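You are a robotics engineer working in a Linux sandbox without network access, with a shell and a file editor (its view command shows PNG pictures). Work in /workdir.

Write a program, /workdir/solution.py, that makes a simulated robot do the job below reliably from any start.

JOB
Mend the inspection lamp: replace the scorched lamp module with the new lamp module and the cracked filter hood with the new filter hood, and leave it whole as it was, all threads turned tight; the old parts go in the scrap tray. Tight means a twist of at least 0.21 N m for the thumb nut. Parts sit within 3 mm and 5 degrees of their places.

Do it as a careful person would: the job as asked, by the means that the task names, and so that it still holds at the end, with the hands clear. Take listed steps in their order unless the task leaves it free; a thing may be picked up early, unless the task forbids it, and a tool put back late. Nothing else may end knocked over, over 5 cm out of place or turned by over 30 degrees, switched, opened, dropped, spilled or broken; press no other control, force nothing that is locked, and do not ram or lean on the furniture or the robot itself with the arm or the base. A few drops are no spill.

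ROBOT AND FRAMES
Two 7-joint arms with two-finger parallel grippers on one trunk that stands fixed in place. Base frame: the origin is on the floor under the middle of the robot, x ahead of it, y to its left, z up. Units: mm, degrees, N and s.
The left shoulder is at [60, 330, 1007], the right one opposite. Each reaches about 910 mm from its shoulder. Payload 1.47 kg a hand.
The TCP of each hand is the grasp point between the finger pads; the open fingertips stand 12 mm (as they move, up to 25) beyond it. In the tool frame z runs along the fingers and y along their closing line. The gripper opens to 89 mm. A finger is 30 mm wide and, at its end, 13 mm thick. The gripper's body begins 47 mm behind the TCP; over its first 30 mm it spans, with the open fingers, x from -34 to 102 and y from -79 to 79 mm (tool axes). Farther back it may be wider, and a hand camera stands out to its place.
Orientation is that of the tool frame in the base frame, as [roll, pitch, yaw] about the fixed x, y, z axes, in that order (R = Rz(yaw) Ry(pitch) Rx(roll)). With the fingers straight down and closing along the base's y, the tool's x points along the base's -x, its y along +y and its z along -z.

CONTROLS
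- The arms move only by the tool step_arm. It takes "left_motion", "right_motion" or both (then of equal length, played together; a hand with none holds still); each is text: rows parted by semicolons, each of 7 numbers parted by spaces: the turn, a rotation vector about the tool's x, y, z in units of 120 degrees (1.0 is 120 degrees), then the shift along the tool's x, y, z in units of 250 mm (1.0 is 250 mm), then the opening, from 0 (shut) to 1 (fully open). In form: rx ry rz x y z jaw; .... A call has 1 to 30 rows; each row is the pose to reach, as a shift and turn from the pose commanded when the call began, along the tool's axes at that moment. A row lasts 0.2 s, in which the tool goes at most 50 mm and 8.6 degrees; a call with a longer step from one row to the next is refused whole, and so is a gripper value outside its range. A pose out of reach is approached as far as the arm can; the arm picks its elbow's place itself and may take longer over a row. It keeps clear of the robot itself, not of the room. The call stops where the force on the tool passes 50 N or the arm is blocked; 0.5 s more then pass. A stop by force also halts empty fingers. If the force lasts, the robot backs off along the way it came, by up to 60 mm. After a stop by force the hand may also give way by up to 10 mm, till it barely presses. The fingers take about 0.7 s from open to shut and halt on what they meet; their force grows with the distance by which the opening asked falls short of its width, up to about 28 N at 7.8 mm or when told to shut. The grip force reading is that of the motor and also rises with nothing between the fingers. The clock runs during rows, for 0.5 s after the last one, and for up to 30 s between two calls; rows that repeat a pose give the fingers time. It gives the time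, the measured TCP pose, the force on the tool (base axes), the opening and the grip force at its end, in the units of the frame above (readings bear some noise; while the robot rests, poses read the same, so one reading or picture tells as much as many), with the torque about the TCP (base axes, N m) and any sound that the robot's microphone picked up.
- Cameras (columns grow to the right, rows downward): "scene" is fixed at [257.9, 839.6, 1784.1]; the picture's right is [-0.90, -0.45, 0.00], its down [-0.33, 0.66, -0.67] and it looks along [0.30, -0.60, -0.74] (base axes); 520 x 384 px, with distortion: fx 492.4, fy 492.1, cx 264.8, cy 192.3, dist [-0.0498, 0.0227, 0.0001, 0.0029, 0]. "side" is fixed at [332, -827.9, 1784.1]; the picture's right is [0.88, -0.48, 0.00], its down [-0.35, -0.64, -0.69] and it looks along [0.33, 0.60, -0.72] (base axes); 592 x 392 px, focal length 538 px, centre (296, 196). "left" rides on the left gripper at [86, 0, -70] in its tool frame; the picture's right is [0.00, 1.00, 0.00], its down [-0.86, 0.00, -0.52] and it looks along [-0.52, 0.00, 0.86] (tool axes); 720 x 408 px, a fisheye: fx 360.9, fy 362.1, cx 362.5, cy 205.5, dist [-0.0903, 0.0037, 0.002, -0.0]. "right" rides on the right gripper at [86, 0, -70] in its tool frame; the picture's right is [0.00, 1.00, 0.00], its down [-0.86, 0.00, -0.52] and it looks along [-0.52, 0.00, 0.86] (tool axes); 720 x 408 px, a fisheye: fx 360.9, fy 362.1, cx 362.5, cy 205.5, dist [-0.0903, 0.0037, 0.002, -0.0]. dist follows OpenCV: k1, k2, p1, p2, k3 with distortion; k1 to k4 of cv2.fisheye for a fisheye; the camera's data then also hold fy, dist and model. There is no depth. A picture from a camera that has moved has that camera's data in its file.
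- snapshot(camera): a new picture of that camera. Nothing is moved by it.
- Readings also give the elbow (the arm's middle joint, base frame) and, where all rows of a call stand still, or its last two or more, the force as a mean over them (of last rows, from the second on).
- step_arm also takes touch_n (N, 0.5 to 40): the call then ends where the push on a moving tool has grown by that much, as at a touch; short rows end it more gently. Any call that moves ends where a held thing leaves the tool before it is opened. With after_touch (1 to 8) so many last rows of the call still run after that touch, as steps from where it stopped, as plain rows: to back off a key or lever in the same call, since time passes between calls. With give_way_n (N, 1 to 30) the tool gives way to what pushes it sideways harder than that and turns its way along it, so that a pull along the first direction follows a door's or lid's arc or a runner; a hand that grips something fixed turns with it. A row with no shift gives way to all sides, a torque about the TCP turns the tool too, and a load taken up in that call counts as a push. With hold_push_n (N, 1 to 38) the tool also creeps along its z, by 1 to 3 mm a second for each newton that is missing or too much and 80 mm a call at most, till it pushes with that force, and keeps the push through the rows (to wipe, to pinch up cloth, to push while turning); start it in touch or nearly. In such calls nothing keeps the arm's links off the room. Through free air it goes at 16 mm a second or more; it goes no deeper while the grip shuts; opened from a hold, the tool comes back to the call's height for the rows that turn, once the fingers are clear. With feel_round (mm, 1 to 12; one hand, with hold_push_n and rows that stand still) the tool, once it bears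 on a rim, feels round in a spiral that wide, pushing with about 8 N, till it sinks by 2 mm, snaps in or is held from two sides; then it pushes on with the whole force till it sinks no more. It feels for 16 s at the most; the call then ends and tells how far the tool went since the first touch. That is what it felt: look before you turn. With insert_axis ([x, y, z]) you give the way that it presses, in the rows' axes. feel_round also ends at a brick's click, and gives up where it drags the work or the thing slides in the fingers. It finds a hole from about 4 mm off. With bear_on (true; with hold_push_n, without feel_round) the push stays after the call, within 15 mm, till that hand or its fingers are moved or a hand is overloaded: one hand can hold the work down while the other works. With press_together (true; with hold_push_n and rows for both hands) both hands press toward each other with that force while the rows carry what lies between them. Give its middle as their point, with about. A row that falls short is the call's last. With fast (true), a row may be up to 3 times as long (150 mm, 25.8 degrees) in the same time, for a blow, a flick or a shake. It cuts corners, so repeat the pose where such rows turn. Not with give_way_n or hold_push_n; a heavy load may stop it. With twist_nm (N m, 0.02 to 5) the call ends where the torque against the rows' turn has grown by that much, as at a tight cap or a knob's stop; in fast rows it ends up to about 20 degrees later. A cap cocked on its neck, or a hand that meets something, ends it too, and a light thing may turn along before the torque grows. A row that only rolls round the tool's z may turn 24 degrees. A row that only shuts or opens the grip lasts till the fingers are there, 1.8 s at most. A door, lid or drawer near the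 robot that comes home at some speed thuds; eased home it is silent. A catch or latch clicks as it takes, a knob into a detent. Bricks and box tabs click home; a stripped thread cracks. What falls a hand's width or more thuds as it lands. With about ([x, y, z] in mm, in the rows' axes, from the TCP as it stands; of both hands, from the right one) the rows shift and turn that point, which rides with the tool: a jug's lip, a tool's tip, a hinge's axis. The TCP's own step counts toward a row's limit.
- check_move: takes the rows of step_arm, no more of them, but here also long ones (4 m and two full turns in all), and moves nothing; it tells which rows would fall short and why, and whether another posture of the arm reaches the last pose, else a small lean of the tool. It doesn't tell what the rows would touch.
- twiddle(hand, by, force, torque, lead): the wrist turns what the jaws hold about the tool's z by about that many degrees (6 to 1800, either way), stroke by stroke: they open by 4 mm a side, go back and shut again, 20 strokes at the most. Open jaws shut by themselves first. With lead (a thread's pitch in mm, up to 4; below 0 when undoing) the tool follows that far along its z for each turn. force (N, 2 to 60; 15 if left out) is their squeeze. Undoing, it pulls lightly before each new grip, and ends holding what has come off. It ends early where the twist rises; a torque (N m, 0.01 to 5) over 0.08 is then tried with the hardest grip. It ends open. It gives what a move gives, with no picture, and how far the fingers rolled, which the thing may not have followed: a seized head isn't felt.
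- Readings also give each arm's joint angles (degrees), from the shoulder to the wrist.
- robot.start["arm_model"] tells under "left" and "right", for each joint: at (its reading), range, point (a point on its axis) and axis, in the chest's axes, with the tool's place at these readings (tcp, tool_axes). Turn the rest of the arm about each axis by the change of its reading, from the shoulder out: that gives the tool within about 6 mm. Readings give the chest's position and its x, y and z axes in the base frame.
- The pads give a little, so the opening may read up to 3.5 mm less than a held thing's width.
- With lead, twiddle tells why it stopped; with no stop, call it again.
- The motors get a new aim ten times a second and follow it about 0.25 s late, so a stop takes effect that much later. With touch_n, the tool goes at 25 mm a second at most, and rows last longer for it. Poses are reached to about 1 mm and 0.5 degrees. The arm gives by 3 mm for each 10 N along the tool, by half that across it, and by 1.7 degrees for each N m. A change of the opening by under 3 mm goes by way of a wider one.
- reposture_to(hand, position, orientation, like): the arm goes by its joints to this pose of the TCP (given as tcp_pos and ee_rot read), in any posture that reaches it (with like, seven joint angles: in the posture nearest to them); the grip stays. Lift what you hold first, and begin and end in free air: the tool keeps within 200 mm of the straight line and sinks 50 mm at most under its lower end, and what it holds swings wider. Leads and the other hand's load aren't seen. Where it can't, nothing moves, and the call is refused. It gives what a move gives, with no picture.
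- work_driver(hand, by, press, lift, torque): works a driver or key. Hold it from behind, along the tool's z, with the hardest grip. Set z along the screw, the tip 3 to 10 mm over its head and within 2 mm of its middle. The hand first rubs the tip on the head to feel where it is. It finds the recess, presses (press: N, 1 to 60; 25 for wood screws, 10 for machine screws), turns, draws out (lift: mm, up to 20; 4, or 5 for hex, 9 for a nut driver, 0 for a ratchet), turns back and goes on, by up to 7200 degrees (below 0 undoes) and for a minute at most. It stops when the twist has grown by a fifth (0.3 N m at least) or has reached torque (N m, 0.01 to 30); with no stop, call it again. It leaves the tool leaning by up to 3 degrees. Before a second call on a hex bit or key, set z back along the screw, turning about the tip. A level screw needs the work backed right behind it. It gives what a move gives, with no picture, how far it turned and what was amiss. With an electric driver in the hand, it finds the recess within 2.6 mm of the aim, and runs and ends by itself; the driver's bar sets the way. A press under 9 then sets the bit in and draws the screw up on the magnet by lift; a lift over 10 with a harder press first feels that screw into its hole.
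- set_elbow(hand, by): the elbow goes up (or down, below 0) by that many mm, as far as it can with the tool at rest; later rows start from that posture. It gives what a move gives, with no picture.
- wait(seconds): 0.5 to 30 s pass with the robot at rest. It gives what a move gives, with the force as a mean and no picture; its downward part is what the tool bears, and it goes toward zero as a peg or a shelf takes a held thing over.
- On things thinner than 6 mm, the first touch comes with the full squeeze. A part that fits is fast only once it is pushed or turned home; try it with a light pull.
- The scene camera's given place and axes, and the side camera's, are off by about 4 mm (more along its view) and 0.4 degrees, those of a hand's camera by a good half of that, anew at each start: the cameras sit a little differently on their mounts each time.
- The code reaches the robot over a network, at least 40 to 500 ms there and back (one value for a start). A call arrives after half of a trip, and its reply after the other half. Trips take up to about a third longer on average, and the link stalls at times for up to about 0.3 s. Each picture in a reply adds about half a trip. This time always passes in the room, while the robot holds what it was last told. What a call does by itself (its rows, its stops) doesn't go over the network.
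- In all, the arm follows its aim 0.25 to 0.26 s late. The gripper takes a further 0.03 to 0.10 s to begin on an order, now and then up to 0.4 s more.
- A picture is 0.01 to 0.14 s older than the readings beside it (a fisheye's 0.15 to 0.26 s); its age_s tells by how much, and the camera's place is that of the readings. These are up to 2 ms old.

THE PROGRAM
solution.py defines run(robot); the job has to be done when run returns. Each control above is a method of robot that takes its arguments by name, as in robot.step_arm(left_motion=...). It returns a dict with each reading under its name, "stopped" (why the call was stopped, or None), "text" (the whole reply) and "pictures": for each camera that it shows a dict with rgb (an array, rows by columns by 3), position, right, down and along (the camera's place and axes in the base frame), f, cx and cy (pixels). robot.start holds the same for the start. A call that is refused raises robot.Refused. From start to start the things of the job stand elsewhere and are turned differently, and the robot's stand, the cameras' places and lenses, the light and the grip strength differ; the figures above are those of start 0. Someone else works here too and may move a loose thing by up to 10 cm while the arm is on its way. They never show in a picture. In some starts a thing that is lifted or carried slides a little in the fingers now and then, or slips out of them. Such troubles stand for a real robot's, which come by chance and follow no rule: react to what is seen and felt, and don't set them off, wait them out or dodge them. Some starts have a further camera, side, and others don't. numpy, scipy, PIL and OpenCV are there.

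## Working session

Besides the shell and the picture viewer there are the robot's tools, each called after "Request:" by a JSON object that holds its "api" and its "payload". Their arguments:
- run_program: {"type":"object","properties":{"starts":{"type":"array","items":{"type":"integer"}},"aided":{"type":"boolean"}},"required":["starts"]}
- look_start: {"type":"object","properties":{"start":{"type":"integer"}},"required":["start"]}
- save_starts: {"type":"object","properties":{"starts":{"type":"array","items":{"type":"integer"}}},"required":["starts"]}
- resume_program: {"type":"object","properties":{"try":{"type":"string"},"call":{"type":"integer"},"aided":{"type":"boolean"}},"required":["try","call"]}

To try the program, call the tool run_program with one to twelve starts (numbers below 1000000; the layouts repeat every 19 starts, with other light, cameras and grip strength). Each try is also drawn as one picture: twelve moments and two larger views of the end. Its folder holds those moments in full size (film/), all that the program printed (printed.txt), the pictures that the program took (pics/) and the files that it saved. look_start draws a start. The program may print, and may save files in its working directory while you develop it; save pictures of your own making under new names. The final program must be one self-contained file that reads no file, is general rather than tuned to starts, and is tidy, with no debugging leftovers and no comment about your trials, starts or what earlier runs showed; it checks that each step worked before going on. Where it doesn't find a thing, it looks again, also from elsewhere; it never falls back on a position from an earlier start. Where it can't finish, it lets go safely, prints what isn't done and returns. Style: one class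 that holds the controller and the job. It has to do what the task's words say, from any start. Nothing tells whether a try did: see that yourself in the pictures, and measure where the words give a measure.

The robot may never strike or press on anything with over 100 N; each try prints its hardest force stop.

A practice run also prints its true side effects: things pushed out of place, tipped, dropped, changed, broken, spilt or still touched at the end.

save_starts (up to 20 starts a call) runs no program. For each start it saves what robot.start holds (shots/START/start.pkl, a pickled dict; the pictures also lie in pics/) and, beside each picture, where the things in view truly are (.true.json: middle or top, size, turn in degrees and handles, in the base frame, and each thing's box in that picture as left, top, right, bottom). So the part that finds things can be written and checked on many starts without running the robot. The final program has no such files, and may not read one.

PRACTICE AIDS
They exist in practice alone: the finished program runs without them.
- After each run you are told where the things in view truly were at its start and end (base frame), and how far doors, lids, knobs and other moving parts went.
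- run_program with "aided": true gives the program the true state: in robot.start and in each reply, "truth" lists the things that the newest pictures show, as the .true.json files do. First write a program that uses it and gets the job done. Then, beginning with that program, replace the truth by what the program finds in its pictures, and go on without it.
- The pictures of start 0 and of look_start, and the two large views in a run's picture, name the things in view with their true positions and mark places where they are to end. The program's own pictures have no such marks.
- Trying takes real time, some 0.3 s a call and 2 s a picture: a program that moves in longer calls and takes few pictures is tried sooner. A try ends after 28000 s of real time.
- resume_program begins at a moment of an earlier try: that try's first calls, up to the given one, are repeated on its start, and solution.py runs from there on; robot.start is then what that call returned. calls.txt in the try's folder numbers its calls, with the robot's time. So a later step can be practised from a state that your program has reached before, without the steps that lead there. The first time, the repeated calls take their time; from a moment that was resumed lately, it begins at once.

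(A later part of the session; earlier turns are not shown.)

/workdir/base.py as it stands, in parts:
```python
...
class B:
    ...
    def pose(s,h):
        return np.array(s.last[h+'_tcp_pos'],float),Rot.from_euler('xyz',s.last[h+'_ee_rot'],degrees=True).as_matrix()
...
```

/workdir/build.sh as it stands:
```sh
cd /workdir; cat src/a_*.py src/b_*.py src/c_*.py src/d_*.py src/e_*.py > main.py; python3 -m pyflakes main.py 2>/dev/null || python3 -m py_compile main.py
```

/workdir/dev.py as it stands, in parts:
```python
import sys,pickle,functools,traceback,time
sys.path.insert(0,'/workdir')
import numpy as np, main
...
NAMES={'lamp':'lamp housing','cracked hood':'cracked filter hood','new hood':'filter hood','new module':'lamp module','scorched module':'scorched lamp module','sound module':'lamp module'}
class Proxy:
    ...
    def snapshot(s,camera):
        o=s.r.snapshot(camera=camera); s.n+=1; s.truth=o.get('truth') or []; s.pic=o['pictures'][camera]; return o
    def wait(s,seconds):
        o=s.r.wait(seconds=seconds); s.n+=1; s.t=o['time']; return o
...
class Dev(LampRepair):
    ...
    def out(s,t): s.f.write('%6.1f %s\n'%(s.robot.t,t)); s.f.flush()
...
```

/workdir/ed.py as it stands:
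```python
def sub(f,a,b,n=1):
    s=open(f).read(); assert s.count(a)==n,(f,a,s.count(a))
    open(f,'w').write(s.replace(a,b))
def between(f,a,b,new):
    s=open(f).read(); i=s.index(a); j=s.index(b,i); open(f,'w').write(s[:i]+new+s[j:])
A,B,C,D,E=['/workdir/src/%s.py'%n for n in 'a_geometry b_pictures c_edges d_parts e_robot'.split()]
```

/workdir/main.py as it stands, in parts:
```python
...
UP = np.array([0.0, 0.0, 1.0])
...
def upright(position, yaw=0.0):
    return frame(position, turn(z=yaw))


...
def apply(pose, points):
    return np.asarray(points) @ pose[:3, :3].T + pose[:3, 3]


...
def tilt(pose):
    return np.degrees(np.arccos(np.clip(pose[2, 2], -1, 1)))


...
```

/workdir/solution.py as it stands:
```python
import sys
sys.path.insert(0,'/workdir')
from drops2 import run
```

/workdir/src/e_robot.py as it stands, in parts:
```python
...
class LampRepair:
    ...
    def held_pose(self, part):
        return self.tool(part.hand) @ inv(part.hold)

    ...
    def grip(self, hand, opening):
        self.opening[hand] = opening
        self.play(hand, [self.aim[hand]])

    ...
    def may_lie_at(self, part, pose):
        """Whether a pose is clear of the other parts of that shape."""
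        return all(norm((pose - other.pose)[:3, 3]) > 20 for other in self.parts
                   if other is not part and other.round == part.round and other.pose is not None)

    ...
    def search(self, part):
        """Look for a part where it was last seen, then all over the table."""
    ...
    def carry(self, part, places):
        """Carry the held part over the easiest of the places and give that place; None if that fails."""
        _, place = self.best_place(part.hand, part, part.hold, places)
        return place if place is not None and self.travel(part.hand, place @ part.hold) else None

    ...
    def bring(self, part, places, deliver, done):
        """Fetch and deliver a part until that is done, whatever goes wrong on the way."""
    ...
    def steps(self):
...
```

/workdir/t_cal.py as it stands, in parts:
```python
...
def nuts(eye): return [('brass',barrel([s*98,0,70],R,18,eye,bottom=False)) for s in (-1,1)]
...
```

```bash
cd /workdir && python3 - <<'E'
from ed import *
sub(E,'''                   if other is not part and other.round == part.round and other.pose is not None)''','''                   if other is not part and other.pose is not None
                   and (other.kind is part.kind or other.round and part.round))''')
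E
bash build.sh; cat > drops3.py <<'E'
import sys; sys.path.insert(0,'/workdir')
from dev import *
def truth_of(s,part):
    T=[t for l in s.log[-3:] for t in l['truth'] if t['name']==NAMES.get(part.name,part.name)]
    others=[apply(p.pose,9*UP) for p in s.parts if p is not part and p.round]
    T=[t for t in T if all(norm(o-t['centre'])>12 for o in others)]
    return T and '%s %s'%((np.array(T[-1]['centre'])-s.lamp.pose[:3,3]).round(),T[-1]['tilt'])
def run(robot):
    s=Dev(robot); rng=np.random.default_rng(int(abs(robot.start['pictures']['scene']['rgb'].sum())))
    try:
        for name,f in s.steps()[:5]: f()
        for part,n in ((s.nuts[0],2),(s.new_module,3),(s.nuts[1],2),(s.old_module,2)):
          for k in range(n):
            state={}; off=[rng.uniform(-90,90),rng.choice([-1,1])*rng.uniform(38,46),rng.uniform(88,100)]
            places=lambda: [upright(apply(s.lamp.pose,off))]
            def deliver():
                if state or s.carry(part,places()) is None: return
                h=part.hand; part.pose=s.held_pose(part); part.hand=None; s.grip(h,60); state['t']=s.robot.t; s.out('DROP')
                s.robot.wait(2); s.log.append(dict(s.log[-1],truth=[])); s.log.pop()
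                try: s.search(part)
                finally: print(part.name,'drop',truth_of(s,part),'seen %.0f'%tilt(part.pose),end=' ')
            try:
                s.bring(part,places,deliver,lambda: state and part.hand is None and not part.tipped)
                print('-> %s %.0f s'%(truth_of(s,part),s.robot.t-state['t']))
            except RuntimeError as e:
                print(repr(e))
                if any(p.hand for p in s.parts): raise
                part.pose=upright([0,0,0]); break
    except Exception as e:
        print('FAILED',repr(e)); s.out(traceback.format_exc())
    finally: pickle.dump(s.log,open('log.pkl','wb'))
E
printf "import sys\nsys.path.insert(0,'/workdir')\nfrom drops3 import run\n" > solution.py
```

```text
(no output)
```

Request:
{"api": "run_program", "payload": {"starts": [2,3,10,16], "aided": true}}

```text
start 2: the program ran to its end; ended at 1971 s after 1096 calls; force stops 0; side effects: ul led1 is still touched; picture: runs/032_start2/film.png
truly, at the start (base frame, mm): filter hood middle [581.0, 97.0, 751.0], turned -148.0 degrees; lamp module middle [583.0, -77.0, 751.0], turned 39.0 degrees; thumb nut middle [480.0, -37.0, 819.0], turned -90.0 degrees; thumb nut middle [480.0, -233.0, 819.0], turned -90.0 degrees; cracked filter hood middle [480.0, -135.0, 799.0], turned -90.0 degrees; tray top [523.0, -393.0, 744.0], turned -86.0 degrees; lamp housing middle [480.0, -135.0, 782.0], turned -90.0 degrees; scrap tray middle [523.0, -393.0, 752.0], turned -86.0 degrees; blue last forepart middle [446.0, 345.0, 751.0], turned -180.0 degrees
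truly, at the end (base frame, mm): filter hood middle [581.0, 97.0, 751.0], turned -148.0 degrees; lamp module middle [480.0, -83.0, 789.0], turned -90.0 degrees; lamp module middle [383.0, -254.0, 753.0], turned -88.0 degrees; thumb nut middle [297.0, -202.0, 749.0], turned 47.0 degrees; thumb nut middle [370.0, -79.0, 754.0], turned 26.0 degrees; scorched lamp module middle [479.0, -135.0, 789.0], turned -90.0 degrees; cracked filter hood middle [522.0, -377.0, 755.0], turned -176.0 degrees; tray top [523.0, -394.0, 744.0], turned -86.0 degrees; lamp housing middle [479.0, -135.0, 782.0], turned -90.0 degrees; scrap tray middle [523.0, -394.0, 752.0], turned -86.0 degrees; lamp leaflet middle [803.0, -245.0, 873.0], turned -84.0 degrees
thumb nut drop [-103.   59.   16.] 90 seen 91 the thumb nut is not where it was
-> [-108.   57.   15.] 90 92 s
thumb nut drop [-109.   57.   15.] 90 seen 180 the thumb nut is not where it was
the thumb nut is not where it was
the thumb nut is not where it was
the thumb nut is not where it was
the thumb nut is not where it was
the thumb nut is not where it was
the thumb nut is not where it was
the thumb nut is not where it was
the thumb nut is not where it was
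the thumb nut is not where it was
the thumb nut is not where it was
RuntimeError('the thumb nut could not be brought to its place')
new module drop [ 202. -116.   17.] 90 seen 98 RuntimeError('the new module could not be brought to its place')
FAILED RuntimeError('the new module could not be brought to its place')

start 3: the program ran to its end; ended at 2024 s after 1187 calls; force stops 0; side effects: ul led old was dropped, not set down; picture: runs/032_start3/film.png
truly, at the start (base frame, mm): filter hood middle [521.0, 349.0, 751.0], turned 6.0 degrees; lamp module middle [432.0, 0.0, 751.0], turned -176.0 degrees; thumb nut middle [530.0, 113.0, 819.0], turned -90.0 degrees; thumb nut middle [530.0, -83.0, 819.0], turned -90.0 degrees; cracked filter hood middle [530.0, 15.0, 799.0], turned -90.0 degrees; tray top [552.0, -243.0, 744.0], turned -76.0 degrees; lamp housing middle [530.0, 15.0, 782.0], turned -90.0 degrees; scrap tray middle [552.0, -243.0, 752.0], turned -76.0 degrees; blue last forepart middle [496.0, 495.0, 751.0], turned -180.0 degrees
truly, at the end (base frame, mm): filter hood middle [521.0, 349.0, 751.0], turned 6.0 degrees; lamp module middle [530.0, 67.0, 789.0], turned -90.0 degrees; lamp module middle [758.0, 95.0, 751.0], turned -66.0 degrees; lamp module middle [530.0, -37.0, 789.0], turned -90.0 degrees; thumb nut middle [357.0, -65.0, 749.0], turned 100.0 degrees; thumb nut middle [664.0, 16.0, 753.0], turned -180.0 degrees; scorched lamp module middle [467.0, 63.0, 751.0], turned -149.0 degrees; cracked filter hood middle [548.0, -227.0, 755.0], turned -166.0 degrees; tray top [552.0, -243.0, 744.0], turned -76.0 degrees; lamp housing middle [530.0, 15.0, 782.0], turned -90.0 degrees; scrap tray middle [552.0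, -243.0, 752.0], turned -76.0 degrees
thumb nut drop [133.   1.  13.] 49 seen 52 no hand can take the thumb nut from where it seems to be
no hand can take the thumb nut from where it seems to be
no hand can take the thumb nut from where it seems to be
no hand can take the thumb nut from where it seems to be
no hand can take the thumb nut from where it seems to be
no hand can take the thumb nut from where it seems to be
no hand can take the thumb nut from where it seems to be
no hand can take the thumb nut from where it seems to be
no hand can take the thumb nut from where it seems to be
no hand can take the thumb nut from where it seems to be
no hand can take the thumb nut from where it seems to be
RuntimeError('the thumb nut could not be brought to its place')
new module drop [109.  66.  11.] 180 seen 180 -> [-59. 160.  11.] 0 113 s
new module drop [-103.  -52.   11.] 180 seen 180 -> [-98. -59.  11.] 0 114 s
new module drop [227.  80.  11.] 180 seen 0 -> [227.  80.  11.] 180 47 s
thumb nut drop [134.   1.  13.] 49 seen 180 the thumb nut is not where it was
the thumb nut is not where it was
the thumb nut is not where it was
-> [134.   2.  13.] 49 260 s
thumb nut drop [134.   2.  13.] 49 seen 180 the thumb nut is not where it was
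the thumb nut is not where it was
the thumb nut is not where it was
the thumb nut is not where it was
the thumb nut is not where it was
the thumb nut is not where it was
the thumb nut is not where it was
the thumb nut is not where it was
the thumb nut is not where it was
the thumb nut is not where it was
the thumb nut is not where it was
RuntimeError('the thumb nut could not be brought to its place')
scorched module drop [-121.   72.   11.] 0 seen 0 -> [-121.   72.   11.] 0 17 s
scorched module drop [-63.  48.  11.] 180 seen 0 -> [-63.  48.  11.] 180 15 s

start 10: the program ran to its end; ended at 1219 s after 718 calls; force stops 0; side effects: ul nut0 on the floor; picture: runs/032_start10/film.png
truly, at the start (base frame, mm): filter hood middle [569.0, 230.0, 751.0], turned 32.0 degrees; lamp module middle [666.0, 83.0, 751.0], turned -123.0 degrees; thumb nut middle [580.0, 113.0, 819.0], turned -90.0 degrees; thumb nut middle [580.0, -83.0, 819.0], turned -90.0 degrees; cracked filter hood middle [580.0, 15.0, 799.0], turned -90.0 degrees; tray top [600.0, -204.0, 744.0], turned -84.0 degrees; scrap tray middle [600.0, -204.0, 752.0], turned -84.0 degrees; lamp housing middle [580.0, 15.0, 782.0], turned -90.0 degrees; blue last forepart middle [546.0, 495.0, 751.0], turned -180.0 degrees
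truly, at the end (base frame, mm): filter hood middle [569.0, 230.0, 751.0], turned 32.0 degrees; lamp module middle [579.0, 68.0, 789.0], turned -90.0 degrees; lamp module middle [783.0, 12.0, 751.0], turned 28.0 degrees; lamp module middle [580.0, -36.0, 789.0], turned -90.0 degrees; thumb nut middle [281.0, -20.0, 9.0], turned 27.0 degrees; thumb nut middle [820.0, -80.0, 755.0], turned -169.0 degrees; scorched lamp module middle [482.0, 75.0, 751.0], turned 131.0 degrees; cracked filter hood middle [606.0, -214.0, 755.0], turned -174.0 degrees; tray top [601.0, -205.0, 744.0], turned -85.0 degrees; lamp housing middle [580.0, 16.0, 782.0], turned -90.0 degrees
thumb nut drop [241. -96.  16.] 90 seen 0 RuntimeError('the thumb nut is nowhere to be seen')
new module drop [ 78. -43.  12.] 180 seen 180 -> [-101.  -39.   12.] 0 116 s
new module drop [-91.  44.  12.] 0 seen 0 -> [-91.  44.  12.] 0 15 s
new module drop [204.  -4.  12.] 0 seen 0 -> [204.  -4.  12.] 0 15 s
thumb nut drop [241. -96.  16.] 90 seen 0 RuntimeError('the thumb nut is nowhere to be seen')
scorched module drop [-82.  83.  12.] 180 seen 0 -> [-82.  83.  12.] 180 9 s
scorched module drop [154.  68.  17.] 90 seen 91 -> [-96.  59.  12.] 180 128 s

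start 16: the program ran to its end; ended at 1581 s after 990 calls; force stops 0; side effects: ul led1 on the floor; ul led old was dropped, not set down; picture: runs/032_start16/film.png
truly, at the start (base frame, mm): filter hood middle [481.0, 173.0, 751.0], turned 103.0 degrees; lamp module middle [612.0, -20.0, 751.0], turned 133.0 degrees; thumb nut middle [530.0, -37.0, 819.0], turned -90.0 degrees; thumb nut middle [530.0, -233.0, 819.0], turned -90.0 degrees; cracked filter hood middle [530.0, -135.0, 799.0], turned -90.0 degrees; tray top [536.0, -345.0, 744.0], turned -88.0 degrees; lamp housing middle [530.0, -135.0, 782.0], turned -90.0 degrees; scrap tray middle [536.0, -345.0, 752.0], turned -88.0 degrees; blue last forepart middle [496.0, 345.0, 751.0], turned -180.0 degrees
truly, at the end (base frame, mm): filter hood middle [481.0, 173.0, 751.0], turned 103.0 degrees; lamp module middle [529.0, -83.0, 789.0], turned -90.0 degrees; lamp module middle [606.0, 114.0, 11.0], turned -20.0 degrees; lamp module middle [529.0, -187.0, 789.0], turned -90.0 degrees; thumb nut middle [698.0, 7.0, 749.0], turned 73.0 degrees; thumb nut middle [417.0, -144.0, 749.0], turned 26.0 degrees; scorched lamp module middle [595.0, -130.0, 751.0], turned -73.0 degrees; cracked filter hood middle [537.0, -360.0, 755.0], turned -178.0 degrees; tray top [536.0, -345.0, 744.0], turned -88.0 degrees; lamp housing middle [529.0, -135.0, 782.0], turned -90.0 degrees; green last forepart middle [502.0, 520.0, 751.0], turned -180.0 degrees; blue last forepart middle [496.0, 345.0, 751.0], turned -180.0 degrees; yellow last heel middle [579.0, 435.0, 774.0], turned -180.0 degrees; scrap tray middle [536.0, -345.0, 752.0], turned -88.0 degrees; lamp leaflet middle [847.0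, -88.0, 873.0], turned -80.0 degrees; yellow instep block middle [659.0, 430.0, 763.0], turned -180.0 degrees
thumb nut drop [-113.  -12.   10.] 180 seen 180 the thumb nut is not where it was
the thumb nut is not where it was
the thumb nut is not where it was
the thumb nut is not where it was
the thumb nut is not where it was
the thumb nut is not where it was
the thumb nut is not where it was
the thumb nut is not where it was
the thumb nut is not where it was
the thumb nut is not where it was
the thumb nut is not where it was
RuntimeError('the thumb nut could not be brought to its place')
new module drop [-123.   42.   12.] 0 seen 0 -> [-123.   42.   12.] 0 9 s
new module drop [143. -34.  12.] 0 seen 0 -> [143. -34.  12.] 0 8 s
new module drop [  78.  249. -728.] 180 seen 0 -> [  78.  249. -728.] 180 80 s
thumb nut drop [-112.  -10.   10.] 180 seen 180 the thumb nut is not where it was
the thumb nut is not where it was
no hand can take the thumb nut from where it seems to be
no hand can take the thumb nut from where it seems to be
no hand can take the thumb nut from where it seems to be
the thumb nut is not where it was
no hand can take the thumb nut from where it seems to be
no hand can take the thumb nut from where it seems to be
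no hand can take the thumb nut from where it seems to be
no hand can take the thumb nut from where it seems to be
no hand can take the thumb nut from where it seems to be
RuntimeError('the thumb nut could not be brought to its place')
scorched module drop [-58.  63.  12.] 180 seen 0 -> [-58.  63.  12.] 180 8 s
no hand can take the scorched module from where it seems to be
scorched module drop [66.  4. 12.] 0 seen 0 -> [66.  4. 12.] 0 14 s
```

```bash
cd /workdir && ls && wc -l src/*.py main.py && cat solution.py
```

```text
__pycache__
base.py
build.sh
collect.py
core0.py
dev.py
drops.py
drops2.py
drops3.py
ed.py
kin.py
main.py
mont.py
mounts.pkl
off.py
pics
rd.py
runs
rv.py
shots
slides.py
solution.py
src
src_024
src_028
src_029
start0
summ.py
t2.py
t3.py
t4.py
t5.py
t6.py
t7.py
t8.py
t_cal.py
t_fall.py
t_fall2.py
t_nut.py
t_nut2.py
t_places.py
tip1.py
tip2.py
tip3.py
tools_truth.py
v
vt.py
vw.py
wrapper.py
    85 src/a_geometry.py
   107 src/b_pictures.py
   141 src/c_edges.py
   227 src/d_parts.py
   991 src/e_robot.py
  1551 main.py
  3102 total
import sys
sys.path.insert(0,'/workdir')
from drops3 import run
```

```bash
cd /workdir && cat src/e_robot.py
```

```text
# ---------------------------------------------------------------- the robot and its job

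SIDES = {"left": 1, "right": -1}
OTHER = {"left": "right", "right": "left"}
SHOULDER = (60.0, 330.0, 0.0)   # in the chest's axes, for the left arm
WRIST_BACK, WRIST_ASIDE = 246.8, 76.0
WORK_REACH, FULL_REACH = 638.0, 643.0    # from the shoulder to the wrist
ELBOW_OUT = [-105, 60, 135, 125, -40, 100, -80]    # a posture from which the arm can cross the body
FULL_OPENING = 89.0
TRAVEL_HEIGHT, SURVEY_HEIGHT = 150.0, 330.0    # of the TCP over the table
STROKE = (30.0, 300.0)          # wrist angles between which a nut is turned
TIGHT = 0.21                    # N m
MAP_CELL, MAP_SIZE = 4.0, 301
NEAR_MISSES = [(0, 0, 0), (1.5, 0, 0), (-1.5, 0, 0), (0, 1.5, 0), (0, -1.5, 0)]
TRIES, STROKES = 12, 18


class LampRepair:
    """Controls the robot and does the job."""

    def __init__(self, robot):
        self.robot = robot
        self.reading = dict(robot.start)
        chest = frame(self.reading["chest position"], np.transpose(self.reading["chest axes"]))
        self.shoulder = {hand: apply(chest, np.multiply(SHOULDER, (1, side, 1))) for hand, side in SIDES.items()}
        self.aim = {hand: self.tool(hand) for hand in SIDES}
        self.opening = {hand: FULL_OPENING for hand in SIDES}
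        self.mount = {hand: np.eye(4) for hand in SIDES}
        self.heard = ""
        self.lamp = make_part("lamp", dict(size=(230, 80, HOUSING_TOP), edges=self.lamp_edges, patch=None, least=0.3))
        self.tray = make_part("scrap tray", TRAY)
        self.nuts = [make_part("thumb nut", NUT, seat=np.array([x, 0, NUT_SEAT])) for x in STUD_PLACES]
        self.old_hood = make_part("cracked hood", HOOD, seat=HOOD_SEAT * UP)
        self.new_hood = make_part("new hood", HOOD)
        self.old_module = make_part("scorched module", SCORCHED)
        self.new_module = make_part("new module", MODULE)
        self.parts = [*self.nuts, self.old_hood, self.new_hood, self.old_module, self.new_module]
        self.socket = None
        self.bare = None
        self.map_corner = None
        self.bench_depth = None

    @property
    def table(self):
        return self.lamp.pose[2, 3]

    # ------------------------------------------------------------ moving

    def tool(self, hand):
        """The measured pose of a hand."""
        rotation = Rotation.from_euler("xyz", self.reading[f"{hand}_ee_rot"], degrees=True)
        return frame(self.reading[f"{hand}_tcp_pos"], rotation.as_matrix())

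    def stretch(self, hand, tool):
        """How far the wrist is from the shoulder at this pose."""
        along = tool[:3, 2]
        back = tool[:3, 3] - WRIST_BACK * along - self.shoulder[hand]
        return np.hypot(norm(back - (back @ along) * along) - WRIST_ASIDE, back @ along)

    def reachable(self, hand, tool):
        """The pose, drawn toward the shoulder as far as the arm needs it."""
        for _ in range(8):
            back = (self.shoulder[hand] - tool[:3, 3]) * (1, 1, 0)
            tool = moved(tool, max(0.0, self.stretch(hand, tool) - FULL_REACH) * back / norm(back))
        return tool

    def yaw_at(self, hand, position, wrist):
        """The tool's yaw at a wrist angle, which counts from the arm's own direction."""
        return heading(position - self.shoulder[hand]) + SIDES[hand] * wrist

    def nearest_hand(self, pose):
        return min(SIDES, key=lambda hand: norm(self.shoulder[hand][:2] - pose[:2, 3]))

    def load(self, hand):
        """The part that a hand holds, if any."""
        return next((part for part in self.parts if part.hand == hand), None)

    def held_pose(self, part):
        return self.tool(part.hand) @ inv(part.hold)

    def check_load(self, hand):
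        """Break off whatever is going on if the fingers have lost their part."""
        part = self.load(hand)
        if part and self.reading[f"{hand}_width"] < span(part, part.hold) / 2:
            part.pose, part.hand, part.seat = self.held_pose(part), None, None
            raise InterruptedError(f"the {part.name} has slipped out of the {hand} hand")

    def play(self, hand, poses, **options):
        """Go through the poses, one to a row. False if the hand was stopped or fell short on the way."""
        for first in range(0, len(poses), 30):
            steps = [inv(self.aim[hand]) @ pose for pose in poses[first:first + 30]]
            rows = [[*Rotation.from_matrix(step[:3, :3]).as_rotvec(degrees=True) / 120, *step[:3, 3] / 250,
                     self.opening[hand] / FULL_OPENING] for step in steps]
            motion = ";".join(" ".join(f"{value:.5f}" for value in row) for row in rows)
            reply = self.robot.step_arm(**{f"{hand}_motion": motion}, **options)
            self.reading.update(reply)
            self.heard += "".join(line for line in reply["text"].splitlines() if line.startswith("heard"))
            through = not reply["stopped"] and "out of reach" not in reply["text"]
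            asked, measured = self.aim[hand] @ steps[-1], self.tool(hand)
            if through and "hold_push_n" not in options:
                trust = 0.8 if norm(steps[-1][:3, 3]) > 20 else 0.35    # short moves mostly add scatter
                self.aim[hand] = moved(asked, trust * (measured - asked)[:3, 3])
            else:
                self.aim[hand] = measured
            self.check_load(hand)
            if not through:
                return False
        return True

    def move(self, hand, target, step=30.0, **options):
        """Go straight to a pose, turning the way that the wrist allows."""
        start = self.aim[hand]
        (yaw_from, lean_from), (yaw_to, lean_to) = yaw_and_lean(start), yaw_and_lean(target)
        wrist = 180 + self.reading[f"{hand}_joint angles"][6]
        yaw_from = nearest_angle(yaw_from, self.yaw_at(hand, start[:3, 3], wrist))
        yaw_to = nearest_angle(yaw_to, self.yaw_at(hand, target[:3, 3], 160))
        shift = (target - start)[:3, 3]
        count = int(max(norm(shift) / step, np.hypot(yaw_to - yaw_from, norm(lean_to - lean_from)) / 8)) + 1
        poses = [self.reachable(hand, frame(start[:3, 3] + u * shift, tool_axes(yaw_from + u * (yaw_to - yaw_from))
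                                            @ turn(*(lean_from + u * (lean_to - lean_from)))))
                 for u in np.arange(1, count + 1) / count]
        return self.play(hand, poses, **options)

    def shift(self, hand, by, **options):
        return self.move(hand, moved(self.aim[hand], by), **options)

    def grip(self, hand, opening):
        self.opening[hand] = opening
        self.play(hand, [self.aim[hand]])

    def rise(self, hand):
        """Go straight up to where the hand and its load clear the lamp."""
        missing = self.table + TRAVEL_HEIGHT - self.aim[hand][2, 3] if self.lamp.pose is not None else 0
        return missing < 3 or self.shift(hand, missing * UP, step=20)

    def park(self, hand):
        """Take a hand out of the way, to its own side, with the elbow out."""
        pose = frame(self.shoulder[hand] + (290, 120 * SIDES[hand], 50), tool_axes(30 * SIDES[hand]))
        if apart(pose, self.aim[hand]) > 20:
            self.rise(hand)
            self.move(hand, pose)
        for _ in range(4):
            if np.abs(np.subtract(self.reading[f"{hand}_joint angles"], ELBOW_OUT)).max() < 45:
                break
            try:
                self.reading.update(self.robot.reposture_to(hand=hand, position=self.reading[f"{hand}_tcp_pos"],
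                                                            orientation=self.reading[f"{hand}_ee_rot"], like=ELBOW_OUT))
                self.aim[hand] = self.tool(hand)
            except self.robot.Refused:
                self.shift(hand, (15, 0, 0))

    def travel(self, hand, tool):
        """Go over the top of things to a place above this pose, with the other hand out of the way."""
        self.park(OTHER[hand])
        above = moved(tool, max(0.0, self.table + TRAVEL_HEIGHT - tool[2, 3]) * UP)
        if self.rise(hand) and self.move(hand, above):
            return True
        self.park(hand)
        return self.move(hand, above)

    def roll(self, hand, axis, angle, step, lead=0.0, **options):
        """Turn the hand about an upright axis, rising by the lead for each turn to the left."""
        start, count = self.aim[hand], int(np.ceil(abs(angle) / step))
        poses = [upright(axis + lead * a / 360 * UP, a) @ frame(-axis) @ start
                 for a in angle * np.arange(1, count + 1) / count]
        return self.play(hand, poses, **options)

    # ------------------------------------------------------------ seeing

    def look(self, hand, masked=True):
        """A view from a hand's camera; as a rule without the fingers and what they hold."""
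        self.reading.update(self.robot.wait(seconds=0.5))
        self.check_load(hand)
        view = make_view(self.robot.snapshot(camera=hand)["pictures"][hand])
        view.camera = view.camera @ self.mount[hand]
        if masked:
            hide_hand(view, self.tool(hand), self.reading[f"{hand}_width"])
            if self.load(hand):
                hide(view, apply(self.held_pose(self.load(hand)), body_points(self.load(hand)) * 1.08))
        return view

    def look_at(self, hand, point, rotation, place):
        """A view with the point at that place in the tool's frame, or as near as the arm can."""
        self.travel(hand, frame(point - rotation @ place, rotation))
        return self.look(hand)

    def survey(self, hand, spots):
        """Views from high over these spots."""
        self.rise(hand)
        if not self.load(hand):
            self.opening[hand] = FULL_OPENING
        return [self.look_at(hand, np.array([x, y, self.table]), tool_axes(0), (-90, 0, SURVEY_HEIGHT))
                for x, y in spots]

    def on_show(self):
        """The parts that can be seen in the lamp."""
        fitted = [part for part in self.parts if part.seat is not None]
        covered = any(not part.round for part in fitted)
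        return [part for part in fitted if not covered or part.seat[2] > SOCKET_FLOOR]

    def lamp_edges(self, eye):
        """The edge model of the lamp as it stands: its fitted parts and its bare studs."""
        pieces = [(part.edges, part.seat) for part in self.on_show()]
        pieces += [(stud_edges, np.array([x, 0, 0])) for x, nut in zip(STUD_PLACES, self.nuts) if nut.seat is None]
        return [(channel, rows + np.pad(place, (0, 6))) for edges, place in pieces for channel, rows in edges(eye - place)]

    def put_down(self, part, pose):
        """Note a part's pose; what the lamp or the tray carries goes along with it."""
        for other in self.parts:
            if part is self.lamp and other.seat is not None:
                other.pose = pose @ frame(other.seat)
            elif part is self.tray and part.pose is not None and other.hand is None and self.in_tray(other):
                other.pose = pose @ inv(part.pose) @ other.pose
        part.pose = pose

    def over(self, thing, pose, margin=0.0):
        """Whether a pose lies over the lamp or the tray."""
        if thing.pose is None or pose is None:
            return False
        return np.all(np.abs((inv(thing.pose) @ pose)[:2, 3]) < np.divide(thing.size[:2], 2) + margin)

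    def in_tray(self, part):
        return (self.over(self.tray, part.pose, -10) and (part.round or not part.tipped)
                and part.pose[2, 3] < self.table + TRAY_FLOOR + 25)

    def guesses(self, view, part, level):
        """Poses that a view suggests for the part, turned as like the last known one as may be."""
        if part is self.lamp:
            poses = [upright(pose[:3, 3], heading((part.pose if piece.round else pose)[:, 0]))
                     for piece in self.on_show() for pose in guess_poses(view, piece, level + piece.seat[2])]
        else:
            poses = guess_poses(view, part, level)
        last = 0.0 if part.pose is None else heading(part.pose[:, 0])
        poses = [upright(pose[:3, 3], last if part.round else nearest_angle(heading(pose[:, 0]), last, 180))
                 for pose in poses]
        if part is self.lamp:
            poses = [pose @ frame(-piece.seat) for pose in poses for piece in self.on_show()
                     if abs(pose[2, 3] - piece.seat[2] - level) < 1]
        return poses

    def track(self, views, part, rise=0.0):
        """Measure a part that is about where it was; `rise` is the doubt about its height."""
        starts = [part.pose] + [frame(pose[:3, 3], part.pose[:3, :3])
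                                for pose in self.guesses(views[0], part, part.pose[2, 3])
                                if 1.5 < apart(pose, part.pose) < 15]
        freedom = ((2, 2, 2, 2, 1, 1) if part.tipped and tilt(part.pose) < 175 else
                   (3, 3, rise, 0, 0, 0) if part.round else (3, 3, rise, 0, rise / 2, 3))
        found = max((fit(views, edge_model(part), start, freedom) for start in starts), key=lambda f: f.count)
        if found.share < part.least or found.count < 15 or found.doubt > 1.5:
            return False
        self.put_down(part, found.pose)
        return True

    def may_lie_at(self, part, pose):
        """Whether a pose is clear of the other parts of that shape."""
        return all(norm((pose - other.pose)[:3, 3]) > 20 for other in self.parts
                   if other is not part and other.pose is not None
                   and (other.kind is part.kind or other.round and part.round))

    def laid_level(self, part, pose):
        """The nearest pose in which the part lies level on the table, in the tray or on the lamp."""
        floors = [0.0]
        if part is not self.tray and self.over(self.tray, pose):
            floors = [TRAY_FLOOR, TRAY_FLOOR + self.old_hood.size[2]] if part.round else [TRAY_FLOOR]
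        elif part is not self.lamp and self.over(self.lamp, pose):
            floors = LAMP_LEVELS if part.round else [HOOD_SEAT]
        floor = min(floors, key=lambda level: abs(self.table + level - pose[2, 3]))
        return upright([*pose[:2, 3], self.table + floor], heading(pose[:, 0]))

    def identify(self, views, part):
        """Find a part that lies level anywhere in the views; two of them must agree."""
        levels = (0,) if part.pose is None else (0, SOCKET_FLOOR + 4, NUT_SEAT)
        sights = [(view, pose) for view in views for level in levels
                  for pose in self.guesses(view, part, self.table + level)
                  if level == 0 or part is not self.lamp and self.over(self.lamp, pose)]
        freedom = ((6, 6, 10, 0, 0, 0) if part.round else (6, 6, 10, 3, 3, 5) if part.kind is HOOD else
                   (6, 6, 0, 0, 0, 5))
        matches = []
        for (first, pose), (second, other) in combinations(sights, 2):
            if (first is second or norm((pose - other)[:3, 3]) > 14
                    or any(norm((pose - known.pose)[:3, 3]) < 14 for known in matches)):
                continue
            found = fit([first, second], part.edges, pose, freedom, reach=8)
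< truncated lines 285-688 >
            if (sample(view.clear, pixels) > sample(bare_table(view), pixels)).mean() < 0.02:
                if abs(self.lower(part, place)) < 4.5:
                    self.release(part, place)
                    return
            places = [other for other in places if apart(other, place) > 45]

    def measure(self, thing, part, places):
        """Measure the lamp or the tray with the hand that holds the part, looking past it from the side."""
        for _ in range(2):
            _, place = self.best_place(part.hand, part, part.hold, places())
            if place is None:
                break
            rotation = (place @ part.hold)[:3, :3]
            point, aside = apply(thing.pose, thing.size[2] * UP), np.sign(rotation[0, 1]) * (thing.size[1] / 2 + 55)
            if self.track([self.look_at(part.hand, point, rotation, (ahead, aside, 135)) for ahead in (45, -5)], thing):
                return True
            print(f"the {thing.name} is not where it was")
            self.search(thing)
        return False

    def bring(self, part, places, deliver, done):
        """Fetch and deliver a part until that is done, whatever goes wrong on the way."""
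        for _ in range(TRIES):
            try:
                if done():
                    return
                if part.hand or self.fetch(part, places()):
                    deliver()
                if part.hand:
                    self.lay_on_table(part, self.table_places(part, self.aim[part.hand]))
            except InterruptedError as slip:
                print(slip)
                self.search(part)
        if not done():
            raise RuntimeError(f"the {part.name} could not be brought to its place")

    def set_aside(self, part):
        """Put a part on the table, near where it is."""
        near = moved(part.pose, (-60, 0, 0))
        self.bring(part, lambda: self.table_places(part, near),
                   lambda: self.lay_on_table(part, self.table_places(part, near)),
                   lambda: part.hand is None and not part.tipped and part.pose[2, 3] < self.table + 6)

    def scrap(self, part):
        """Put a part in the tray."""
        def places():
            return self.tray_places(part)

        def deliver():
            place = self.carry(part, places()) if self.measure(self.tray, part, places) else None
            if place is not None:
                self.sits_well(part)
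                if self.lower(part, place) < 6:
                    self.release(part, place)

        self.bring(part, places, deliver, lambda: part.hand is None and self.in_tray(part))

    def fit_part(self, part, seat, seat_it):
        """Bring a part to its seat in the lamp; `seat_it` sets it in there."""
        def places():
            return [self.lamp.pose @ frame(seat)]

        def deliver():
            place = self.carry(part, places()) if self.measure(self.lamp, part, places) else None
            if place is not None and self.sits_well(part) and seat_it(part, place):
                part.seat = seat

        self.bring(part, places, deliver, lambda: part.seat is not None)

    # ------------------------------------------------------------ the module and the hood

    def find_scorched(self):
        """See which of the three modules in the open lamp is the scorched one."""
        hand = self.nearest_hand(self.lamp.pose)
        self.opening[hand] = FULL_OPENING
        seats = [np.array([x, 0, SOCKET_FLOOR]) for x in SOCKET_PLACES]
        for ahead in (20, 60, -10):
            view = self.look_at(hand, apply(self.lamp.pose, HOUSING_TOP * UP), tool_axes(0), (ahead, 0, 140))
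            tops = [apply(self.lamp.pose, arc(seat + 21 * UP, 9)[:, :3]) for seat in seats]
            light = [np.median(sample(view.rgb, project(view, top))) for top in tops]
            dullest, *sound = np.argsort(light)
            if light[dullest] < 0.6 * light[sound[0]]:
                self.socket = self.old_module.seat = seats[dullest]
                self.parts += [make_part("sound module", MODULE, seat=seats[k]) for k in sound]
                self.put_down(self.lamp, self.lamp.pose)
                self.track([view], self.lamp)
                return
            self.search(self.lamp)
        raise RuntimeError("no module looks scorched")

    def push_down(self, part, place, force):
        """Push the held part toward its place, feeling round if it stays on a rim; gives the height left."""
        hand = part.hand
        self.play(hand, [self.aim[hand]] * 3, hold_push_n=force)
        if self.held_pose(part)[2, 3] - place[2, 3] > 4:
            self.play(hand, [self.aim[hand]] * 5, hold_push_n=force, feel_round=3.5)
        return self.held_pose(part)[2, 3] - place[2, 3]

    def press_in(self, module, place):
        """Press the held module into its socket till it snaps in."""
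        entry, self.heard = HOUSING_TOP - SOCKET_FLOOR, ""
        if self.lower(module, place, entry) < entry + 4:
            for force in (15, 20):
                if "snap" not in self.heard:
                    self.push_down(module, place, force)
        return "snap" in self.heard and self.release(module, place)

    def set_over_studs(self, hood, place):
        """Ease the held hood down over both studs."""
        entry = STUD_TOP - NUT_SEAT + 4
        for miss in NEAR_MISSES:
            if self.lower(hood, place @ frame(miss), entry) < entry - 4:
                return self.release(hood, place)
            self.shift(hood.hand, 8 * UP, step=3)
        return False

    # ------------------------------------------------------------ the thumb nuts

    def nut_grip(self, hand, underside, wrist):
        """The tool's pose for gripping a nut on a stud at that wrist angle."""
        return upright(underside, self.yaw_at(hand, underside, wrist)) @ grasp(self.nuts[0], *NUT["grasps"][0])

    def straddle(self, hand, nut, wrist):
        """Measure a nut on its stud from two sides and bring the open fingers down around it."""
        self.opening[hand] = nut.size[1] + 2 * GAP
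        for _ in range(3):
            top = apply(nut.pose, nut.size[2] * UP)
            views = [self.look_at(hand, top, tool_axes(self.yaw_at(hand, top, angle)), (0, 0, 60))
                     for angle in (wrist + 180 * np.sign(165 - wrist), wrist)]
            if (self.track(views, self.lamp) and self.track(views, nut)
                    and self.move(hand, self.nut_grip(hand, nut.pose[:3, 3], wrist), step=4, touch_n=5)):
                return
            self.search(self.lamp)
        raise RuntimeError("the fingers do not get around a thumb nut")

    def grip_nut(self, hand, nut, wrist):
        """Swing the open fingers about a nut to that wrist angle and shut them."""
        axis = nut.pose[:3, 3]
        now = self.yaw_at(hand, axis, 180 + self.reading[f"{hand}_joint angles"][6])
        swing = self.yaw_at(hand, axis, wrist) - nearest_angle(yaw_and_lean(self.aim[hand])[0], now)
        if abs(swing) > 5:
            self.roll(hand, axis, swing, 22.5)
        self.move(hand, self.nut_grip(hand, axis, wrist), step=2)
        self.grip(hand, 0.0)
        if not self.gripping(hand, nut.size[1]):
            self.grip(hand, FULL_OPENING / 2)
            self.straddle(hand, nut, wrist)
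            self.grip(hand, 0.0)

    def turn_nut(self, hand, nut, angle, step, **options):
        """Turn the gripped nut, following its thread; false if the twist stopped it."""
        before = self.tool(hand)
        through = self.roll(hand, nut.pose[:3, 3], angle, step, PITCH, **options)
        turned = nearest_angle(heading(self.tool(hand)[:, 0]) - heading(before[:, 0]), angle / 2)
        height = np.clip(nut.seat[2] + turned / 360 * PITCH, NUT_SEAT, NUT_SEAT + THREAD_LENGTH)
        nut.pose, nut.seat[2] = moved(nut.pose, (height - nut.seat[2]) * UP), height
        return through

    def take_nut_off(self, nut):
        """Turn a nut off its stud, stroke by stroke, and set it aside."""
        hand = self.nearest_hand(nut.pose)
        first, last = STROKE[::SIDES[hand]]
        self.straddle(hand, nut, first)
        for _ in range(STROKES):
            self.grip_nut(hand, nut, first)
            self.turn_nut(hand, nut, abs(last - first), 22.5)
            if nut.seat[2] == NUT_SEAT + THREAD_LENGTH:
                below = nut.pose[:3, 3] - self.tool(hand)[:3, 3]
                if self.shift(hand, 10 * UP, step=0.8, touch_n=5):
                    nut.pose = upright(self.tool(hand)[:3, 3] + below, self.yaw_at(hand, nut.pose[:3, 3], last))
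                    self.take_hold(hand, nut, grasp(nut, *NUT["grasps"][0]))
                    nut.seat = None
                    return self.set_aside(nut)
                self.move(hand, self.nut_grip(hand, nut.pose[:3, 3], last), step=2)
            self.grip(hand, nut.size[1] + 2 * GAP)
        raise RuntimeError("a thumb nut does not come off")

    def start_on_stud(self, nut, place):
        """Set the held nut over its stud, down to where the thread begins, and open the fingers."""
        hand, entry = nut.hand, STUD_TOP - NUT_SEAT - THREAD_LENGTH
        self.move(hand, moved(place @ nut.hold, 32 * UP), step=10, touch_n=6)
        foot = moved(place, (self.table - place[2, 3]) * UP)
        stud = fit([self.look(hand)], stud_edges, foot, (1, 1, 0, 0, 0, 0), reach=2.5)
        if stud.share > 0.4:
            place = moved(place, (stud.pose - foot)[:3, 3])
        for miss in NEAR_MISSES:
            height = self.lower(nut, place @ frame(miss), entry)
            if 3 < height < entry + 3:
                height = self.push_down(nut, place, 8)
            if height < 3:
                nut.pose, nut.hand = upright([*self.held_pose(nut)[:2, 3], place[2, 3]]), None
                self.grip(hand, nut.size[1] + 2 * GAP)
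                return True
            self.shift(hand, 8 * UP, step=3)
        return False

    def screw_down(self, nut):
        """Run the nut that sits on its stud down and tighten it; true if it is then tight on the hood."""
        hand = min(SIDES, key=lambda hand: apart(self.aim[hand], nut.pose))
        first, last = STROKE[::-SIDES[hand]]
        twists, tight = [TIGHT + extra for extra in (0.07, 0.07, 0.05, 0.03, 0.015)], False
        for _ in range(STROKES):
            self.grip_nut(hand, nut, first)
            if not self.turn_nut(hand, nut, -abs(last - first), 12, twist_nm=0.12):
                self.grip(hand, nut.size[1] + 2 * GAP)
                self.grip_nut(hand, nut, (first + last) / 2)
                tight = not self.turn_nut(hand, nut, -40, 2, twist_nm=twists.pop(0))
            self.grip(hand, nut.size[1] + 2 * GAP)
            if tight or not twists:
                break
        self.shift(hand, 30 * UP, step=10)
        top = self.feel_height(hand, apply(nut.pose, nut.size[2] * UP))
        self.rise(hand)
        if top is not None:
            nut.seat[2] = np.clip(top - nut.size[2] - self.table, NUT_SEAT, NUT_SEAT + THREAD_LENGTH)
        self.put_down(self.lamp, self.lamp.pose)
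        return tight and top is not None and nut.seat[2] < NUT_SEAT + 1.5

    def put_nut_on(self, nut, along):
        """Put a nut on the stud at that place along the lamp and tighten it; start afresh if it jams."""
        for attempt in range(3):
            if attempt:
                print("a thumb nut is not tight on the hood")
                self.take_nut_off(nut)
            self.fit_part(nut, np.array([along, 0, NUT_SEAT + THREAD_LENGTH]), self.start_on_stud)
            if self.screw_down(nut):
                return
        raise RuntimeError("a thumb nut does not get tight on the hood")

    # ------------------------------------------------------------ the job

    def get_bearings(self):
        self.find_lamp()
        self.park("right")
        views = []
        for hand in ("right", "left"):
            for _ in range(3):
                survey = self.calibrate(hand)
                if survey:
                    views += survey
                    break
                self.search(self.lamp)
            else:
                raise RuntimeError(f"the {hand} hand does not find the lamp where its camera shows it")
        for part in (self.tray, self.new_hood, self.new_module):
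            if not self.identify(views, part):
                self.search(part)
        self.map_table(views)

    def inspect(self):
        """Look once more at the lamp and at the old parts, which must still lie in the tray."""
        for things in ([self.lamp], [self.tray, self.old_hood, self.old_module]):
            x, y = things[0].pose[:2, 3]
            views = self.survey(self.nearest_hand(things[0].pose), [(x, y - 40), (x, y + 40)])
            for thing in things:
                if not self.track(views, thing):
                    self.search(thing)
        self.scrap(self.old_hood)
        self.scrap(self.old_module)

    def steps(self):
        return [("look the work over", self.get_bearings),
                *[("take a thumb nut off", partial(self.take_nut_off, nut)) for nut in self.nuts[::-1]],
                ("put the cracked hood in the tray", partial(self.scrap, self.old_hood)),
                ("find the scorched module", self.find_scorched),
                ("put the scorched module in the tray", partial(self.scrap, self.old_module)),
                ("fit the new module", lambda: self.fit_part(self.new_module, self.socket, self.press_in)),
                ("fit the new hood", partial(self.fit_part, self.new_hood, HOOD_SEAT * UP, self.set_over_studs)),
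                *[("put a thumb nut on and tighten it", partial(self.put_nut_on, nut, along))
                  for nut, along in zip(self.nuts[::-1], STUD_PLACES[::-1])],
                ("check the finished work", self.inspect)]

    def clear_hand(self, hand):
        """Set down what a hand still holds, or open it, and take it out of the way."""
        part = self.load(hand)
        if part:
            self.lay_on_table(part, self.table_places(part, self.aim[hand]))
        if part and part.hand:
            self.shift(hand, (self.table - self.held_pose(part)[2, 3] - 4) * UP, step=4, touch_n=4)
            self.let_go(part)
        if self.opening[hand] == 0:
            self.grip(hand, self.reading[f"{hand}_width"] + 2 * GAP)
        self.park(hand)

    def run(self):
        steps = self.steps()
        try:
            while steps:
                steps[0][1]()
                steps.pop(0)
            print("the lamp is mended")
        except Exception as trouble:
            print(f"cannot go on: {trouble}")
            print("not done: " + "; ".join(name for name, _ in steps))
        for hand in sorted(SIDES, key=lambda hand: self.aim[hand][2, 3]):
            try:
                self.clear_hand(hand)
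            except Exception as trouble:
                print(f"the {hand} hand is not clear: {trouble}")


def run(robot):
    LampRepair(robot).run()
```

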